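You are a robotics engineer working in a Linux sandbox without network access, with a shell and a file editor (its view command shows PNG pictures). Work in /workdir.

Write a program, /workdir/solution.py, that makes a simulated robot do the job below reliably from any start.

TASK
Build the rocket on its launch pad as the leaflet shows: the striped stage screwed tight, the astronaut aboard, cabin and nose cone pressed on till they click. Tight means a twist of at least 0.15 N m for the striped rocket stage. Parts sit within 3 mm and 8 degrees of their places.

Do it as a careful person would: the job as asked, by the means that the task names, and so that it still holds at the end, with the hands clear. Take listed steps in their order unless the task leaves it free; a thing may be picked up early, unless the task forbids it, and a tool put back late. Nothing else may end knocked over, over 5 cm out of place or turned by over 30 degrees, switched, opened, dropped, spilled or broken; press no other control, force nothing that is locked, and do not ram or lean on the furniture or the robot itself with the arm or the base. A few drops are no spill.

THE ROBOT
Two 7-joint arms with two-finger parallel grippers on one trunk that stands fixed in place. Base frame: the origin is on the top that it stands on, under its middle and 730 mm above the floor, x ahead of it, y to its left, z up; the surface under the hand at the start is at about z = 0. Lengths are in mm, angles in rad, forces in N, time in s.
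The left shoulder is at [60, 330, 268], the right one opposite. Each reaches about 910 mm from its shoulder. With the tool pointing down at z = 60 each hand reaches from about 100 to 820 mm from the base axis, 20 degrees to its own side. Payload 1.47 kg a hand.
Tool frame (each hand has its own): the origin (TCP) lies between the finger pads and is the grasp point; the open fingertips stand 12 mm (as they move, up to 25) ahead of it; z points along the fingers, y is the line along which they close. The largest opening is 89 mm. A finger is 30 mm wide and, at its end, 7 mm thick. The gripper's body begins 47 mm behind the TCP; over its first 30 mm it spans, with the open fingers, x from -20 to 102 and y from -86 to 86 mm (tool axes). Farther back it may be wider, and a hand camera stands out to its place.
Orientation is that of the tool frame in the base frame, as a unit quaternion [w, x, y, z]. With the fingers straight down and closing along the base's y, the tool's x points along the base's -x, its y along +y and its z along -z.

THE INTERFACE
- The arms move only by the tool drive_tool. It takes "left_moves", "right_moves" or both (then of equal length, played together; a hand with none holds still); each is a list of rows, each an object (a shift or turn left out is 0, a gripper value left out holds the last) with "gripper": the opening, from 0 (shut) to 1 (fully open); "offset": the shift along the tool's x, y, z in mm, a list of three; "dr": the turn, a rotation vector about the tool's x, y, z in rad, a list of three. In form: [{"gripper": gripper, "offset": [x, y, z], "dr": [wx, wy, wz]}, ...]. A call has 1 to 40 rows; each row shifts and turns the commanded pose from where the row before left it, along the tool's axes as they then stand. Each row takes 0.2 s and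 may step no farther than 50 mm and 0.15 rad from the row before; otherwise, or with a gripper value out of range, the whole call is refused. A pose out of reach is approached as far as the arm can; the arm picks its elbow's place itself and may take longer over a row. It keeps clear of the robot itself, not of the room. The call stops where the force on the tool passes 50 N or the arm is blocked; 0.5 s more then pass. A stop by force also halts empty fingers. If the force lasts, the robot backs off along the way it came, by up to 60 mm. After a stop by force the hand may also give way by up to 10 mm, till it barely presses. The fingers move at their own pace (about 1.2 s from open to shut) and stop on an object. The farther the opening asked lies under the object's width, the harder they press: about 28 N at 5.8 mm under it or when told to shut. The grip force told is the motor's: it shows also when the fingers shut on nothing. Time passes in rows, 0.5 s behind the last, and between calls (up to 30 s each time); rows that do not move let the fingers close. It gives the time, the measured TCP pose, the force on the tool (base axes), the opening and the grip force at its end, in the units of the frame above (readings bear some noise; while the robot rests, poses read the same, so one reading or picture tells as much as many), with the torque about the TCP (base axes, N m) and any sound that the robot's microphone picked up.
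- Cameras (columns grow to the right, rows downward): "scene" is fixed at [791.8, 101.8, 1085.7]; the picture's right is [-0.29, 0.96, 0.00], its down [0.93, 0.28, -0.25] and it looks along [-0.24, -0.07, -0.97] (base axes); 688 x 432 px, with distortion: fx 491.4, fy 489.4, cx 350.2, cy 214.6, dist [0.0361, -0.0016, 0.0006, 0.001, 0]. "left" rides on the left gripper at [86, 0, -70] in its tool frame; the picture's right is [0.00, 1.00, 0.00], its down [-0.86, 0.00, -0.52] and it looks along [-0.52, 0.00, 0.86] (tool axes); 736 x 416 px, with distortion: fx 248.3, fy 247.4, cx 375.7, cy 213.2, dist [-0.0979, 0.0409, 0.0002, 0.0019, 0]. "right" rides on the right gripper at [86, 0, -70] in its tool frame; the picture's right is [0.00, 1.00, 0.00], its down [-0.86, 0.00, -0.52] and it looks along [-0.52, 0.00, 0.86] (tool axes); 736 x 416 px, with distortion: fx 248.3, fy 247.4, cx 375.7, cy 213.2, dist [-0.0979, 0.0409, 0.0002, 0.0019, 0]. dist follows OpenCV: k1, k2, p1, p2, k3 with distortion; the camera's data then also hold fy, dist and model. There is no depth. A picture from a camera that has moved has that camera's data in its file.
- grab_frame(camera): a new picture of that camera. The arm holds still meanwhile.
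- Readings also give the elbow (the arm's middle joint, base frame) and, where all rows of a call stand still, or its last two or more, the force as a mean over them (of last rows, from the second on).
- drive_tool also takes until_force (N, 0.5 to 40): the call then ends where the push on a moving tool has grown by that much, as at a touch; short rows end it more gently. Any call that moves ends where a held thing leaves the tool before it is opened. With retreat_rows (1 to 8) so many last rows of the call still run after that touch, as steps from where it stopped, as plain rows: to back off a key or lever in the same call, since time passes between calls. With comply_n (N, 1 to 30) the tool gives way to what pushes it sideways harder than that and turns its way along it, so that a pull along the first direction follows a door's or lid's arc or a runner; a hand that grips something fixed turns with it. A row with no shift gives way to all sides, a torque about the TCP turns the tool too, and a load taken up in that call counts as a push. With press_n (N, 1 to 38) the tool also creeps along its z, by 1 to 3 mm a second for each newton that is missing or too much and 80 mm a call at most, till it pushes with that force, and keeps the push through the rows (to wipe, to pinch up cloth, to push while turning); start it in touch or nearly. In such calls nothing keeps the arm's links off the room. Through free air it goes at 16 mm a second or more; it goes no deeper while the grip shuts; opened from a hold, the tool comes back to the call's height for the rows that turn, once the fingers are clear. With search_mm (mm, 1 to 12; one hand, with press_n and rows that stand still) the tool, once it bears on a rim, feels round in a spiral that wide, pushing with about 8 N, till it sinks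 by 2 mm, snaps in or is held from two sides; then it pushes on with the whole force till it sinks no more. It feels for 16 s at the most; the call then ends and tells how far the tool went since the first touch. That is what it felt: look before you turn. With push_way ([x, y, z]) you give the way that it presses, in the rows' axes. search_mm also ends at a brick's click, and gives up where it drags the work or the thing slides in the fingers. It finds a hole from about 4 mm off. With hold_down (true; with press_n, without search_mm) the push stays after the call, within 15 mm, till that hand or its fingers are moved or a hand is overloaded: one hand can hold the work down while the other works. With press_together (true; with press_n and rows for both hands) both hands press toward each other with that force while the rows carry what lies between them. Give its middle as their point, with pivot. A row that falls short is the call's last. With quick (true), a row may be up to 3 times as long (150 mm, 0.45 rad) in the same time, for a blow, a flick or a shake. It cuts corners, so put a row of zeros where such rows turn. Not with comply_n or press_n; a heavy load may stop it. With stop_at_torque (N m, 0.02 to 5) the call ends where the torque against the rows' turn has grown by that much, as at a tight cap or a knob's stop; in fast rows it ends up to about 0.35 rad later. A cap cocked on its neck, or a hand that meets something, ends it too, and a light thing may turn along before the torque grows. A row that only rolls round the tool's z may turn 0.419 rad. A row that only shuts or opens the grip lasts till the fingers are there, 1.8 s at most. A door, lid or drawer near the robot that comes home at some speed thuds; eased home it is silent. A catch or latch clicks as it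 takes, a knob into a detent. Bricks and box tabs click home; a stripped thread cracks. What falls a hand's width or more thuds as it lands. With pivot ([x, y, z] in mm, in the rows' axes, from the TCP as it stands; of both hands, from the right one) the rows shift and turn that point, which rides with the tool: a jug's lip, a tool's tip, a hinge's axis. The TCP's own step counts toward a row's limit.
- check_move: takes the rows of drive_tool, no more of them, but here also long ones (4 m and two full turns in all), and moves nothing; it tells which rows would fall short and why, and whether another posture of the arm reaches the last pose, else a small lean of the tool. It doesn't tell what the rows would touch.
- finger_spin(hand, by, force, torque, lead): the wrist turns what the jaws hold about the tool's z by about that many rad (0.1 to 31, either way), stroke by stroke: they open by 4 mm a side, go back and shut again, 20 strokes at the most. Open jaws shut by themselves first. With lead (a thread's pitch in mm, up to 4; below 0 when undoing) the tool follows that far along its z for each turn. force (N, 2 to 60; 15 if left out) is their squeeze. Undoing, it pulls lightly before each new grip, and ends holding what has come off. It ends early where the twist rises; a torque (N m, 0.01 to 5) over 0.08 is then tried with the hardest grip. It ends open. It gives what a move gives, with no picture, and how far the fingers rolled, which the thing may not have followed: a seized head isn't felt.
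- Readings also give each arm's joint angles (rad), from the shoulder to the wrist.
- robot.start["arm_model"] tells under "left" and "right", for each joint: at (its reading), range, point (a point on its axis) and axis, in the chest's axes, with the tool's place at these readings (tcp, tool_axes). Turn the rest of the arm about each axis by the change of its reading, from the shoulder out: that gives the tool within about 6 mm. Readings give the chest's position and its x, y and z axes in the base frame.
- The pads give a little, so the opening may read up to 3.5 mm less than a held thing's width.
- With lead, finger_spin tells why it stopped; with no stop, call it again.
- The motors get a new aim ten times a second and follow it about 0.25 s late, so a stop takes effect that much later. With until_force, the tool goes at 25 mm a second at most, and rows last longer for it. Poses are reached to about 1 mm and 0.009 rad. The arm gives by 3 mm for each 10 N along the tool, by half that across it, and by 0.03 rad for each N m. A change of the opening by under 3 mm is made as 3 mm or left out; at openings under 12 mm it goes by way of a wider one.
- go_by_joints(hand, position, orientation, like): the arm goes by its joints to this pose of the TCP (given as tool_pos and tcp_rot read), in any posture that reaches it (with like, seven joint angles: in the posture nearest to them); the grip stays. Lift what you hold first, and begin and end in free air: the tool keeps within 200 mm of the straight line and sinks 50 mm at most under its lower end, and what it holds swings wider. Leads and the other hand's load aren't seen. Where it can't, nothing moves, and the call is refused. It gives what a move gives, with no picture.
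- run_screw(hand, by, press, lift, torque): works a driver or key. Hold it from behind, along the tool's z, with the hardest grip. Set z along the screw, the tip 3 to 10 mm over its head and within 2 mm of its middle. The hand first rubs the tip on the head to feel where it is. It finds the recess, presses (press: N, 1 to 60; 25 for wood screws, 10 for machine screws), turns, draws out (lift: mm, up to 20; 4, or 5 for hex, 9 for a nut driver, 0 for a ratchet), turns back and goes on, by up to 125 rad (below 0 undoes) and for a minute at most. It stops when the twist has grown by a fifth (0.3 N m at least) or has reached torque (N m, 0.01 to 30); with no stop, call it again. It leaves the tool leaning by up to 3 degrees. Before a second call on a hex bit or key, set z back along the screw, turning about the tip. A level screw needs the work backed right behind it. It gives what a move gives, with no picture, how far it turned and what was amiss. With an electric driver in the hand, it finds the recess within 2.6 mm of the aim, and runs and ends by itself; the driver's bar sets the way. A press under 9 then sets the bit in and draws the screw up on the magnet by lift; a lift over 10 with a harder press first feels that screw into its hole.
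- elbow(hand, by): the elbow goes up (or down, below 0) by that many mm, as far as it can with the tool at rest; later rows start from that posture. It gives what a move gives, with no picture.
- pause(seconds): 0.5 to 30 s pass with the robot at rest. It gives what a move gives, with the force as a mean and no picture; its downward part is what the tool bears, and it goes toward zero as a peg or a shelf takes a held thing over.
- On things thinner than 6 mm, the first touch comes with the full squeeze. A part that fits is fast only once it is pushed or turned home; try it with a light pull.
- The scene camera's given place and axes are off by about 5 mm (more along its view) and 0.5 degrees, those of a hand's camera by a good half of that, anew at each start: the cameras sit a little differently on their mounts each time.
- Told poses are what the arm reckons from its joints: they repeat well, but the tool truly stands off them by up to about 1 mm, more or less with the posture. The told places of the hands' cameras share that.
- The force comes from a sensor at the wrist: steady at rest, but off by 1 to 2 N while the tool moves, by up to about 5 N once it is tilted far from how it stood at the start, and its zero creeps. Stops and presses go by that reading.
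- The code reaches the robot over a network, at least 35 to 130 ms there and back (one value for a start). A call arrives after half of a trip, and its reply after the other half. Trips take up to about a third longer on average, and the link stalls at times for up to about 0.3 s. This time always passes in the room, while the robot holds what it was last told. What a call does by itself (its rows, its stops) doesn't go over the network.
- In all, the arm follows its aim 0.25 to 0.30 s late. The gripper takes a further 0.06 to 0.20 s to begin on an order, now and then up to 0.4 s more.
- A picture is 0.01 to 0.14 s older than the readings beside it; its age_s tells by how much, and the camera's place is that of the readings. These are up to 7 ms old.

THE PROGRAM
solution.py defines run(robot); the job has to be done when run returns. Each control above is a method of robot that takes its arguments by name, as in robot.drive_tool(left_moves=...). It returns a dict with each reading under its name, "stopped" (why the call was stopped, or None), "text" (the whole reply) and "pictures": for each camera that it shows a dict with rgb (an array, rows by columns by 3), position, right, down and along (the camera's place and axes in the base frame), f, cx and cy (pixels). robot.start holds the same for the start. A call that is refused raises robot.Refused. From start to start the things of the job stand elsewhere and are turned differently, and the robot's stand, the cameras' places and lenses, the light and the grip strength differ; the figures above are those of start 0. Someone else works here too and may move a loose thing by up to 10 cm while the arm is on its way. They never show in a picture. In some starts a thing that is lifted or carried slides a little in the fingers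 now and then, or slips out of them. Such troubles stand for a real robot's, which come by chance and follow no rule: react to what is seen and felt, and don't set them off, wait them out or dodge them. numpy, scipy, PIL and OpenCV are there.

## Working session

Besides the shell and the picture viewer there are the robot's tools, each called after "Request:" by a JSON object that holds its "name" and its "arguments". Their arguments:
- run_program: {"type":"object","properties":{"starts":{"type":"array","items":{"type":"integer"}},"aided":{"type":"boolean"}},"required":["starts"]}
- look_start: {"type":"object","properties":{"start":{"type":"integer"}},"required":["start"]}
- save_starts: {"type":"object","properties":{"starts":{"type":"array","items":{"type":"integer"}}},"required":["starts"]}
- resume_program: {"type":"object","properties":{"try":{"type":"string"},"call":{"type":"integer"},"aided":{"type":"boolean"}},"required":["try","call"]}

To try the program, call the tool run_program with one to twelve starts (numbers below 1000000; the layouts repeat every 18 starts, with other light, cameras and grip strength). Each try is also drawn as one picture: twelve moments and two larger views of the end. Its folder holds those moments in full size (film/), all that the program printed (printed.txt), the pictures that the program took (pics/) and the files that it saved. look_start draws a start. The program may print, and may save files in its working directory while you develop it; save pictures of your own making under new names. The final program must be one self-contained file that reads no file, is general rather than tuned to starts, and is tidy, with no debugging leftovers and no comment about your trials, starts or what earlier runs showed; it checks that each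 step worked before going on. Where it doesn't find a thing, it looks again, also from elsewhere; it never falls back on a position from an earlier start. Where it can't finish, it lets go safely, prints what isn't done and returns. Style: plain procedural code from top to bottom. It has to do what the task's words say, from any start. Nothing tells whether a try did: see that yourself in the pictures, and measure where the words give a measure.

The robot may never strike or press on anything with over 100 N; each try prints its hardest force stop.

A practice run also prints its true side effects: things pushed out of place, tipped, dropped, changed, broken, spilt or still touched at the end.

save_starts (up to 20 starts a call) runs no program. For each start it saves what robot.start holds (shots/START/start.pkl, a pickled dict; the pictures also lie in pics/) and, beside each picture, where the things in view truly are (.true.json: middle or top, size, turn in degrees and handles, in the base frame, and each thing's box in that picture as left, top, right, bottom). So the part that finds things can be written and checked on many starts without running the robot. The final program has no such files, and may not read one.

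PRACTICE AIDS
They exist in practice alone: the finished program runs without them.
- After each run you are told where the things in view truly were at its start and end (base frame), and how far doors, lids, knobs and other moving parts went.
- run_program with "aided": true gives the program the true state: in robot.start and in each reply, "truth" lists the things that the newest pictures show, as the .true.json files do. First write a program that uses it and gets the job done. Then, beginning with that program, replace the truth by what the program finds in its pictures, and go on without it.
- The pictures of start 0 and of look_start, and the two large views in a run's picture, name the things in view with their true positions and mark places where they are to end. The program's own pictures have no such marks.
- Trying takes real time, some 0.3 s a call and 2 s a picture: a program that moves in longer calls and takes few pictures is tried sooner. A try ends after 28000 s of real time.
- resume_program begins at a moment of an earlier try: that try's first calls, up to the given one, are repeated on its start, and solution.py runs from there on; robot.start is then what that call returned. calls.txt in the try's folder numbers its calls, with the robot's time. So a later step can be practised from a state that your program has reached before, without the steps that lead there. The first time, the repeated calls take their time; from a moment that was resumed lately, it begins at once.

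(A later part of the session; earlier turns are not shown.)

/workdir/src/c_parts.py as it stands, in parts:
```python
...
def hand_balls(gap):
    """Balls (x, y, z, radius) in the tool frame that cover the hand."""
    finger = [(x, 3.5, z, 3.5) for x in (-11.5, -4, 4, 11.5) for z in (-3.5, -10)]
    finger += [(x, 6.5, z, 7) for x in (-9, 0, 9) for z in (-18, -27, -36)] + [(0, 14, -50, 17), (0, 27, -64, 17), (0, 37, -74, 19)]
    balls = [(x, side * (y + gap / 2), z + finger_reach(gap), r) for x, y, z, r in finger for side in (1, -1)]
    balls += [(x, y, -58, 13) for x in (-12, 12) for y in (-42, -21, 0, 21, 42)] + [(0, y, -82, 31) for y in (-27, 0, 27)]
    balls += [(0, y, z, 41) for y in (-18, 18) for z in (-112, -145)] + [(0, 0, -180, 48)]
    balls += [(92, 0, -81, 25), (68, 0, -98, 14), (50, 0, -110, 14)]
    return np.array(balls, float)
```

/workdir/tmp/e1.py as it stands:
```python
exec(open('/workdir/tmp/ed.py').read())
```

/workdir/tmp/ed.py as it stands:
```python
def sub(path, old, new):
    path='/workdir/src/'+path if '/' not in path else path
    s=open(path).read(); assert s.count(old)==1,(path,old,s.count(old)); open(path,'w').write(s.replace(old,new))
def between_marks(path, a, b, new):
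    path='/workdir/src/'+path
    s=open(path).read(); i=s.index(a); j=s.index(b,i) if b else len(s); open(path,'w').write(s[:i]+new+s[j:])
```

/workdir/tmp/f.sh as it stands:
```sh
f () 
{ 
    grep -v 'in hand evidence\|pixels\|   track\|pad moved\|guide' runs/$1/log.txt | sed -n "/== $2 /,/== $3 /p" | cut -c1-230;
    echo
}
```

View /workdir/tmp/a.png

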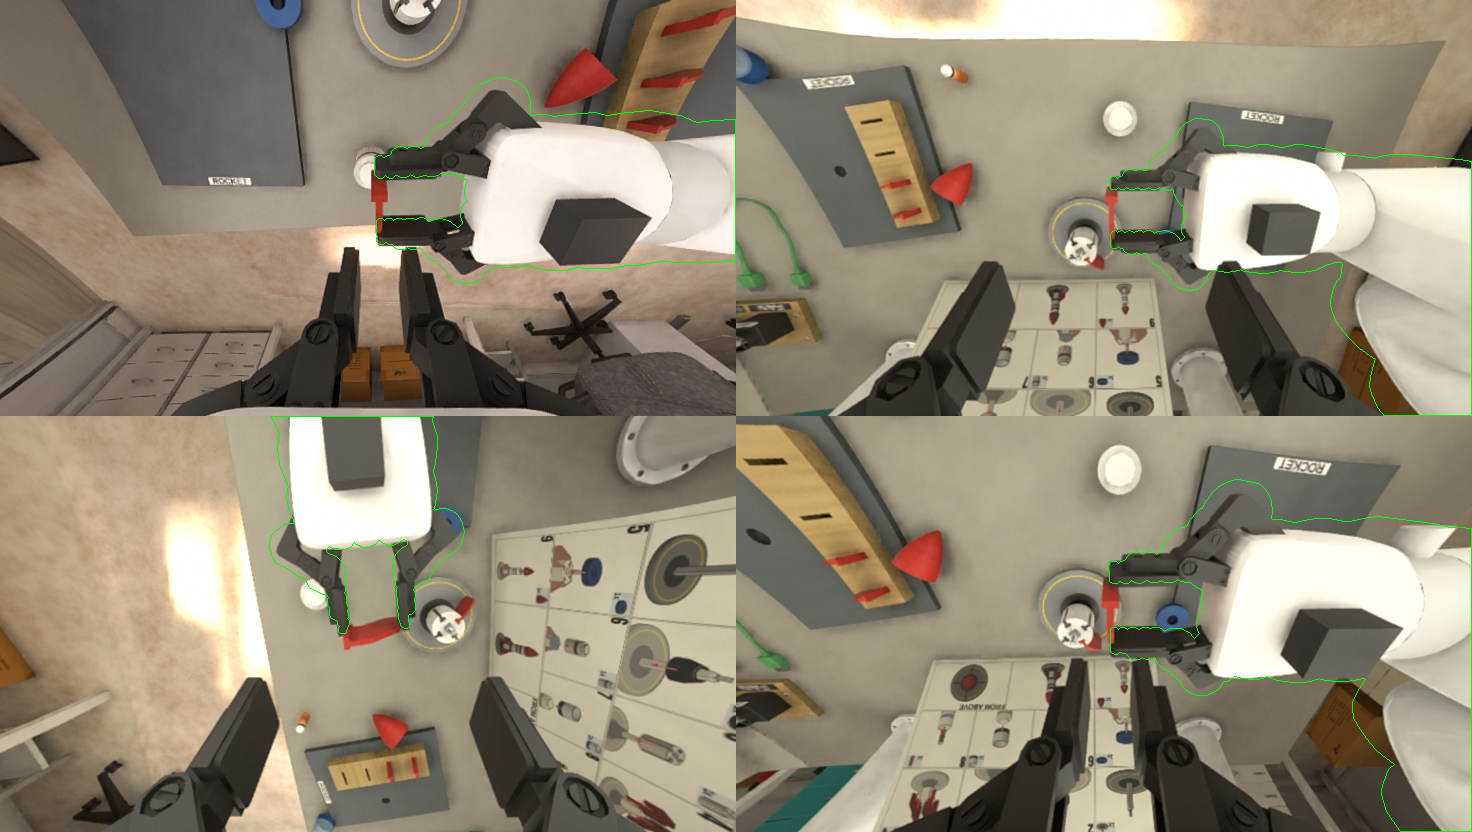

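```bash
cd /workdir && python3 - <<'E'
exec(open('/workdir/tmp/ed.py').read())
sub('c_parts.py','''    balls += [(92, 0, -81, 25), (68, 0, -98, 14), (50, 0, -110, 14)]
''','''    balls += [(92, 0, -81, 25), (68, 0, -98, 14), (50, 0, -110, 14)] + [(-42, y, z, 18.5) for y in (-5, 5) for z in (-99, -110)]
''')
E
source tmp/f.sh; f 029_start40 2 3 | grep -v "seat check\|in hand" | head -40;  f 029_start40 6 7 | grep -v "seat check\|in hand"; f 029_start40 8 9 | grep -v "seat check\|in hand"; grep -n "50 N" runs/029_start40/log.txt | cut -c1-250
```

```text
== 2 put_on tail time 131.2 call 72 real 218 shots 25
   search stage 2 130 none
   search tail 2 130 0.51 at [ 540.5 -355.    35.1] tilt 0 | truth off [-0.5 -0.   1.1] tilt 0 dyaw 0.5
   planned right 0.5631551928667514
   last look, share 0.04 [-0.03 -0.   -0.02] deg [-0. -0. -0.]
put_on tail: the tail is no longer where it was
   search stage 2 130 0.15 at [ 450.8 -340.9   34.2] tilt 51 | truth off [ -84.2 -143.9    5.2] tilt 0 dyaw -0.0
   search tail 2 130 0.05 at [ 423.5 -345.9   36.4] tilt 94 | truth off [-38.5   4.1   2.4] tilt 0 dyaw 0.6
   search stage 3 100 0.59 at [ 534.1 -197.3   29.1] tilt 0 | truth off [-0.9 -0.3  0.1] tilt 0 dyaw 0.0
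   search tail 3 260 0.47 at [ 461.7 -351.2   34.7] tilt 1 | truth off [-0.3 -1.2  0.7] tilt 0 dyaw 0.3
   search stage 2 130 none
   search tail 2 130 0.55 at [ 461.7 -350.3   35.3] tilt 0 | truth off [-0.3 -0.3  1.3] tilt 0 dyaw 0.6
   planned right 0.5572470603065623
   last look, share 0.59 [0.02 0.19 0.  ] deg [-0.01  0.   -0.01]
   gripped tail 48.0 27.1
DROP tail lift [ 461.44 -350.01   70.14]
put_on tail: the tail slipped out of the right hand
   search stage 3 100 0.60 at [ 534.1 -197.    29.4] tilt 1 | truth off [-0.9 -0.   0.4] tilt 0 dyaw 0.0
   search tail 3 260 0.54 at [ 453.7 -360.3   34.8] tilt 0 | truth off [-0.3 -0.3  0.8] tilt 0 dyaw 0.1
   search stage 2 130 none
   search tail 2 130 0.54 at [ 453.3 -360.9   36.2] tilt 1 | truth off [-0.7 -0.9  2.2] tilt 0 dyaw 0.2
   planned left inf
   planned right 0.6652865108144947
   last look, share 0.42 [ 0.57  0.12 -0.69] deg [ 0.   -0.01  0.23]
   gripped tail 47.5 27.4
   left 0.1 [-0.07  0.19] [-0.4  -0.3   0.7   0.01 -0.03 -0.01]
   over seat [0.62 0.62] [-0.14 -0.14]
== 3 put_on fin 1 time 259.8 call 149 real 380 shots 46

== 6 put_on fin 4 time 370.9 call 229 real 522 shots 64
   search fin 4 2 130 0.53 at [437.2 165.4  44.3] tilt 1 | truth off [ 0.2 -0.6  1.3] tilt 2 dyaw 0.7
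   planned left 3.613941500580602
   last look, share 0.54 [-0.01  0.29  0.2 ] deg [ 0.36  0.05 -0.26]
   gripped fin 4 4.0 25.1
DROP fin 4 carry [429.67  59.1  139.29]
put_on fin 4: the fin 4 slipped out of the left hand
   search cabin 3 100 0.50 at [540.9   4.2  21.4] tilt 1 | truth off [-0.1 -0.8  1.4] tilt 0 dyaw -0.0
   search astronaut 3 100 0.46 at [335.  163.9  24.3] tilt 1 | truth off [-0.  -0.1  1.3] tilt 0 dyaw 0.0
   search fin 4 3 260 0.51 at [448.5  50.6   3.4] tilt 91 | truth off [ 0.5 -0.4  0.4] tilt 90 dyaw 0.4
   search fin 4 2 130 0.62 at [448.4  50.2   5.1] tilt 90 | truth off [ 0.4 -0.8  2.1] tilt 90 dyaw 0.1
   planned left inf
   planned right inf
DRAG fin 4 [448.42  50.28   5.28]
   dragged to [491.72  75.28   5.28]
   search fin 4 2 130 0.62 at [490.8  76.4   4.9] tilt 90 | truth off [-0.2 -0.6  1.9] tilt 90 dyaw 0.1
   planned left inf
   planned right inf
DRAG fin 4 [490.69  76.62   5.34]
   . 458.8 drive_tool left {'until_force': 15} [485.7, 72.1, 30.9] F [0.2, 0.2, 0.0] gap 0.0 stopped in row 3 (left hand): the force on the tool passed its limit at 50 N (the readings are from after the stop); the commanded pose i
   dragged to [447.39  51.62   5.34]
   search fin 4 2 130 0.60 at [487.8  75.2   5.1] tilt 90 | truth off [-0.2 -0.8  2.1] tilt 90 dyaw -0.2
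   search fin 4 2 130 0.61 at [487.8  75.3   4.7] tilt 90 | truth off [-0.2 -0.7  1.7] tilt 90 dyaw -0.1
   planned left inf
   planned right inf
DRAG fin 4 [487.7   75.5    5.04]
   dragged to [444.4   50.5    5.04]
   search fin 4 2 130 0.61 at [450.8  51.2   5.1] tilt 90 | truth off [ 0.8 -0.8  2.1] tilt 90 dyaw -0.6
   planned left inf
   planned right inf
DRAG fin 4 [450.73  51.4    5.32]
   dragged to [494.03  76.4    5.32]
   search fin 4 2 130 0.63 at [494.5  76.8   5.1] tilt 90 | truth off [ 0.5 -1.2  2.1] tilt 90 dyaw -0.2
   planned left inf
   planned right inf
DRAG fin 4 [494.36  77.2    5.59]
   dragged to [451.05  52.2    5.59]
put_on fin 4: the fin 4 did not come to stand
   search fin 4 2 130 0.60 at [451.9  53.2   4.6] tilt 90 | truth off [-0.1  0.2  1.6] tilt 90 dyaw -0.2
   planned right inf
   planned left inf
DRAG fin 4 [452.08  53.4    4.72]
   dragged to [495.38  78.4    4.72]
   search fin 4 2 130 0.61 at [500.9  81.8   5.5] tilt 93 | truth off [-0.1 -0.2  2.5] tilt 90 dyaw 0.1
   planned right inf
   planned left inf
DRAG fin 4 [501.01  81.86   5.29]
   dragged to [457.7   56.86   5.29]
   search fin 4 2 130 0.61 at [465.2  58.8   4.5] tilt 91 | truth off [-0.8 -0.2  1.5] tilt 90 dyaw 0.4
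   planned right inf
   planned left inf
DRAG fin 4 [465.29  58.93   5.03]
   dragged to [415.29  58.93   5.03]
   search fin 4 2 130 0.59 at [419.9  57.6   4.5] tilt 90 | truth off [-0.1 -0.4  1.5] tilt 90 dyaw 0.5
   planned right inf
   planned left inf
DRAG fin 4 [420.08  57.44   4.59]
   dragged to [470.08  57.44   4.59]
   search fin 4 2 130 0.59 at [471.8  56.7   5.1] tilt 90 | truth off [-0.2  0.7  2.1] tilt 90 dyaw 0.2
   planned right 7.806990907933063
   last look, share 0.59 [-0.24 -0.59 -0.03] deg [-0.01  0.45 -0.  ]
   floor 0.15836596346447251 [-0.2   0.1   0.5  -0.01 -0.01  0.  ]
   gripped fin 4 45.1 26.7
put_on fin 4: the right hand can't hold out the fin 4
no free place for the fin 4
   search fin 4 2 130 0.64 at [472.1  56.    4.8] tilt 90 | truth off [ 0.1 -1.   1.8] tilt 90 dyaw -0.9
   planned left 8.56826929028846
   last look, share 0.59 [-0.33  0.18  0.2 ] deg [-0.   0.2 -0. ]
   floor 0.4583659634644732 [-0.1   0.1   0.4   0.01  0.01  0.  ]
   gripped fin 4 45.1 27.4
   search fin 4 2 30 0.58 at [ 542.7 -122.5  220.4] tilt 0 | truth off [0.7 0.5 1.4] tilt 0 dyaw -0.2
   last look, share 0.57 [ 0.15 -0.09 -0.13] deg [ 0.04 -0.16  0.23]
   gripped fin 4 4.0 25.6
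   left -0.6 [-0.02  0.3 ] [-0.6   0.2   2.2   0.03 -0.02  0.01]
   over seat [0.53 0.53] [0.31 0.31]
== 7 put_on ring time 776.7 call 468 real 978 shots 105

== 8 put_on stage time 817.4 call 496 real 1026 shots 111
   search stage 2 130 0.59 at [ 534.6 -196.7   30.2] tilt 0 | truth off [-0.4  0.3  1.2] tilt 0 dyaw 0.0
   planned right 0.0013224373672617532
   last look, share 0.51 [-0.08  0.01 -0.09] deg [-0. -0.  0.]
   gripped stage 47.5 27.0
DROP stage carry [ 476.99 -119.6   124.8 ]
put_on stage: the stage slipped out of the right hand
   search cabin 3 100 0.48 at [540.1   4.7  20.6] tilt 2 | truth off [-0.9 -0.3  0.6] tilt 0 dyaw -0.0
   search stage 3 260 0.47 at [ 475.4 -121.2   30.1] tilt 9 | truth off [-2.6 -1.2  1.1] tilt 0 dyaw 0.0
   search stage 2 130 0.57 at [ 477.5 -119.5   30. ] tilt 0 | truth off [-0.5  0.5  1. ] tilt 0 dyaw -0.0
   planned right 0.10147524722192382
   last look, share 0.59 [-0.08  0.12  0.11] deg [-0.    0.01 -0.  ]
   gripped stage 48.0 27.5
   left 4.7 [-0.67  0.35] [ 0.   -0.1   0.8  -0.06  0.    0.  ]
   over seat [0.29 0.66] [-0.39  5.03]
== 9 screw_tight stage time 881.5 call 548 real 1105 shots 124

173:   . 458.8 drive_tool left {'until_force': 15} [485.7, 72.1, 30.9] F [0.2, 0.2, 0.0] gap 0.0 stopped in row 3 (left hand): the force on the tool passed its limit at 50 N (the readings are from after the stop); the commanded pose is now the measur
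```

```bash
cd /workdir && source tmp/f.sh; f 029_start39 1 2 | grep -v "seat check\|in hand"; f 029_start39 6 7 | grep -v "seat check\|in hand" ; f 029_start38 3 4 | grep -v "seat check\|in hand" | head -40; f 029_start41 7 99 | grep -v "seat check\|in hand" | head -30
```

```text
== 1 put_on nozzle time 92.3 call 47 real 152 shots 19
   search nozzle 2 130 0.65 at [ 342.8 -378.5   21.6] tilt 26 | truth off [0.8 0.5 1.6] tilt 25 dyaw -0.0
   planned right inf
   planned left inf
   planned right 11.194011546735453
   last look, share 0.38 [-0.09 -0.11  0.03] deg [-0.08  0.07 -0.  ]
   gripped nozzle 40.9 27.1
   set down lean 20.0 tool 8.0 [ 571.86 -269.58   55.71]
   search nozzle 2 130 0.70 at [ 575.2 -271.6   26. ] tilt 0 | truth off [1.2 0.4 2. ] tilt 0 dyaw -0.0
   planned right 3.194628891797479
   last look, share 0.50 [ 0.05 -0.1   0.15] deg [-0. -0. -0.]
   gripped nozzle 42.0 27.2
DROP nozzle over [479.73 -62.5  137.17]
put_on nozzle: the nozzle slipped out of the right hand
   search stage 3 100 0.54 at [ 478.7 -270.3   41.9] tilt 0 | truth off [1.7 0.7 0.9] tilt 0 dyaw -0.0
   search cabin 3 100 0.53 at [561.4 102.   28.6] tilt 19 | truth off [-0.6  2.   2.6] tilt 18 dyaw 0.0
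   search ring 3 100 0.59 at [620.9 -77.8   6.9] tilt 1 | truth off [0.9 2.2 1.9] tilt 0 dyaw 0.0
   search astronaut 3 100 0.42 at [483.1  80.8  26.2] tilt 0 | truth off [-0.9  0.8  3.2] tilt 0 dyaw 0.0
   search nozzle 3 260 0.45 at [476.1 -66.   26.2] tilt 2 | truth off [1.1 1.  2.2] tilt 0 dyaw 0.0
   search nozzle 2 130 0.54 at [475.9 -66.2  26.5] tilt 1 | truth off [0.9 0.8 2.5] tilt 0 dyaw -0.0
== 2 put_on tail time 181.4 call 104 real 258 shots 34

== 6 put_on fin 4 time 348.3 call 218 real 490 shots 58
   search fin 4 2 130 0.50 at [424.8 190.6  43.1] tilt 2 | truth off [-0.2  0.6  0.1] tilt 2 dyaw -0.2
   planned left 4.894911154376739
   last look, share 0.52 [-0.   -0.05  0.53] deg [ 0.19  0.13 -0.28]
   gripped fin 4 4.0 25.2
   . 368.4 drive_tool left  [425.9, 197.6, 101.4] F [-0.5, -0.3, -0.5] gap 0.0 stopped in row 3 (left hand): the held thing left the tool; the commanded pose is now the measured one
put_on fin 4: the fin 4 slipped out of the left hand
   search cabin 3 100 0.46 at [561.6 100.7  27.7] tilt 19 | truth off [-0.4  0.7  1.7] tilt 18 dyaw 0.0
   search nose 3 100 0.51 at [596.6 268.9  34.1] tilt 115 | truth off [-1.4 -1.1  2.1] tilt 115 dyaw -0.0
   search astronaut 3 100 0.40 at [483.4  80.1  27.6] tilt 1 | truth off [-0.6  0.1  4.6] tilt 0 dyaw 0.0
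   search fin 4 3 260 0.30 at [426.9 187.5  50.5] tilt 2 | truth off [ 1.9 -2.5  7.5] tilt 2 dyaw 0.1
   search fin 4 2 130 0.46 at [425.2 190.8  43.5] tilt 2 | truth off [0.2 0.8 0.5] tilt 2 dyaw 0.5
   planned left 4.866449848487544
   last look, share 0.51 [ 0.1   0.18 -0.12] deg [ 0.01 -0.18 -0.34]
   gripped fin 4 4.0 25.5
   left -0.2 [-0.31  0.16] [-0.8   0.7   1.3  -0.03  0.01  0.01]
   over seat [0.52 0.52] [-0.09 -0.09]
== 7 put_on ring time 422.0 call 266 real 587 shots 70

== 3 put_on fin 1 time 248.4 call 129 real 370 shots 38
   search fin 1 2 130 0.50 at [535.8 247.8  43.7] tilt 2 | truth off [-0.2 -0.2  0.7] tilt 2 dyaw 0.3
   planned left 3.5365556915531524
   last look, share 0.53 [-0.08  0.14  0.23] deg [ 0.25  0.15 -0.07]
   gripped fin 1 4.1 25.5
DROP fin 1 over [459.97  95.12 108.15]
put_on fin 1: the fin 1 slipped out of the left hand
   search cabin 3 100 0.30 at [538.8 316.7  31.6] tilt 1 | truth off [-0.2  0.7 -0.4] tilt 0 dyaw -0.0
   search astronaut 3 100 0.29 at [343.2 127.   22.6] tilt 0 | truth off [-1.8  0.  -0.4] tilt 0 dyaw -0.0
   search fin 1 3 260 0.38 at [444.5 140.5   5.6] tilt 98 | truth off [-5.5 -0.5  2.6] tilt 90 dyaw -1.1
   search fin 1 2 130 0.59 at [449.7 141.6   4.2] tilt 90 | truth off [-0.3  0.6  1.2] tilt 90 dyaw -0.1
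   planned left inf
   planned right inf
DRAG fin 1 [449.91 141.69   4.46]
   dragged to [399.91 141.69   4.46]
   search fin 1 2 130 0.61 at [390.1 140.7   3.7] tilt 90 | truth off [0.1 0.7 0.7] tilt 90 dyaw 0.2
   planned left inf
   planned right inf
DRAG fin 1 [390.22 140.67   3.73]
   dragged to [433.52 165.67   3.73]
   search fin 1 2 130 0.59 at [431.2 164.3   4.3] tilt 88 | truth off [-0.8  0.3  1.3] tilt 90 dyaw 0.4
   planned left inf
   planned right inf
DRAG fin 1 [431.1  164.33   4.05]
   dragged to [387.8  139.33   4.05]
   search fin 1 2 130 0.58 at [379.6 135.3   4.3] tilt 90 | truth off [-0.4  0.3  1.3] tilt 90 dyaw 0.4
   planned left inf
   planned right inf
DRAG fin 1 [379.74 135.33   4.29]
   dragged to [423.04 160.33   4.29]
   search fin 1 2 130 0.62 at [426.3 161.9   4.4] tilt 89 | truth off [-0.7 -0.1  1.4] tilt 90 dyaw 0.7
   planned left inf
   planned right inf
DRAG fin 1 [426.46 161.81   4.47]
   dragged to [383.16 136.81   4.47]
put_on fin 1: the fin 1 did not come to stand
   search fin 1 2 130 0.60 at [378.1 133.8   3.9] tilt 90 | truth off [ 0.1 -0.2  0.9] tilt 90 dyaw -0.3
   planned right inf
   planned left inf
DRAG fin 1 [378.19 134.12   4.34]
== 7 put_on ring time 376.0 call 233 real 520 shots 62
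   search cabin 2 130 none
   search ring 2 130 0.70 at [ 494.7 -382.5   18. ] tilt 0 | truth off [-0.3  0.5  1. ] tilt 0 dyaw -0.0
   planned right 3.515108633330163
   last look, share 0.64 [-0.05  0.12  0.11] deg [ 0. -0.  0.]
   gripped ring 50.7 26.5
DROP ring over [474.08 -33.58 128.85]
put_on ring: the ring slipped out of the right hand
   search cabin 3 100 0.42 at [391.7 143.1  20.7] tilt 0 | truth off [-0.3  0.1  0.7] tilt 0 dyaw 0.0
   search nose 3 100 0.65 at [494.4  76.4  20.4] tilt 114 | truth off [-0.6 -0.6  0.4] tilt 115 dyaw -0.0
   search ring 3 260 none
   search cabin 7 680 0.40 at [391.4 143.9  18.7] tilt 2 | truth off [-0.6  0.9 -1.3] tilt 0 dyaw 0.0
   search ring 7 680 none
   search cabin 9 680 0.41 at [390.7 143.8  19.3] tilt 3 | truth off [-1.3  0.8 -0.7] tilt 0 dyaw 0.0
   search ring 9 680 none
put_on ring: the ring is not to be found
   search cabin 7 680 0.40 at [391.3 143.8  18.7] tilt 2 | truth off [-0.7  0.8 -1.3] tilt 0 dyaw -0.0
   search ring 7 680 none
   search cabin 9 680 0.40 at [391.1 143.4  19.2] tilt 3 | truth off [-0.9  0.4 -0.8] tilt 0 dyaw 0.0
   search ring 9 680 none
put_on ring: the ring is not to be found
   search cabin 7 680 0.40 at [391.1 143.9  18.2] tilt 3 | truth off [-0.9  0.9 -1.8] tilt 0 dyaw -0.0
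   search ring 7 680 none
   search cabin 9 680 0.40 at [391.  143.4  19.2] tilt 3 | truth off [-1.   0.4 -0.8] tilt 0 dyaw -0.0
   search ring 9 680 none
put_on ring: the ring is not to be found
   search cabin 7 680 0.41 at [391.1 144.   18.2] tilt 3 | truth off [-0.9  1.  -1.8] tilt 0 dyaw 0.0
   search ring 7 680 none
   search cabin 9 680 0.40 at [391.1 143.7  19.5] tilt 4 | truth off [-0.9  0.7 -0.5] tilt 0 dyaw -0.0
   search ring 9 680 none
```

```bash
cd /workdir && cat build.sh && wc -l src/* && ls old tmp runs | head -200
```

```text
#!/bin/bash
# build.sh [patch file]  -> solution.py (dev) ; "build.sh final" leaves the dev wrapper and "# DEV" lines out
cd /workdir
if [ "$1" = final ]; then cat src/[a-m]_*.py | grep -v '# DEV$' > solution.py
else cat src/[a-m]_*.py src/z_dev.py $1 > solution.py; fi
python3 -m py_compile solution.py && wc -l solution.py
    85 src/a_head.py
   167 src/b_shapes.py
    82 src/c_parts.py
   123 src/d_vision.py
   321 src/e_arms.py
   115 src/f_look.py
   269 src/g_find.py
   192 src/h_locate.py
   289 src/i_grasp.py
   275 src/j_build.py
    49 src/m_main.py
   114 src/z_dev.py
  2081 total
old:
sol_022.py
sol_024.py
sol_025.py
sol_029.py
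src_0830
src_a
src_b
x

runs:
002_start1
003_start0
004_start0
005_start0
006_start0
007_start0
008_start0
009_start0
010_start0
011_start0
012_start0
013_start0
014_start0
015_start0
015_start14
016_start18
016_start19
016_start20
016_start21
016_start22
016_start23
016_start24
016_start25
016_start26
017_start27
017_start28
017_start29
017_start30
017_start31
017_start32
017_start33
017_start34
017_start35
018_start19
018_start21
019_start0
020_start22
020_start23
021_start24
021_start25
022_start24
022_start25
023_start42
023_start44
023_start45
023_start47
024_start26
024_start27
024_start28
024_start29
025_start30
025_start31
025_start32
025_start33
025_start34
025_start35
025_start37
025_start65
026_start30
027_start30
028_start30
029_start36
029_start38
029_start39
029_start40
029_start41
030_start36
031_start36

tmp:
a.png
all15.sh
all27.sh
b.png
b1.png
b2.png
b3.png
cache_18.pkl
cache_19.pkl
cache_20.pkl
cache_21.pkl
cache_22.pkl
cache_23.pkl
cache_24.pkl
cache_25.pkl
cache_26.pkl
cache_27.pkl
cache_28.pkl
cache_29.pkl
cache_30.pkl
cache_31.pkl
cache_32.pkl
cache_33.pkl
cache_34.pkl
cache_35.pkl
cal0.pkl
cal_018_start19.pkl
cal_018_start21.pkl
core0.py
dev.py
drop.py
e1.py
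ed.py
f.sh
free.npy
kin.py
lag.py
lay.py
layouts.pkl
m0.png
m1.png
m2.png
mont.py
nose.py
o1.txt
o2.txt
p1.py
stand.py
stop.py
sum.sh
t1.py
t10.py
t11.py
t12.py
t13.py
t14.py
t15.py
t16.py
t17.py
t18.py
t19.py
t2.py
t20.py
t21.py
t22.py
t23.py
t24.py
t25.py
t26.py
t27.py
t28.py
t29.py
t3.py
t30.py
t31.py
t32.py
t33.py
t34.py
t35.py
t36.py
t37.py
t38.py
t39.py
t4.py
t40.py
t41.py
t42.py
t43.py
t44.py
t45.py
t46.py
t47.py
t48.py
t49.py
t5.py
t50.py
t51.py
t52.py
t53.py
t54.py
t55.py
t56.py
t57.py
t58.py
t6.py
t60.py
t61.py
t62.py
t63.py
t7.py
t8.py
t9.py
tab.py
```

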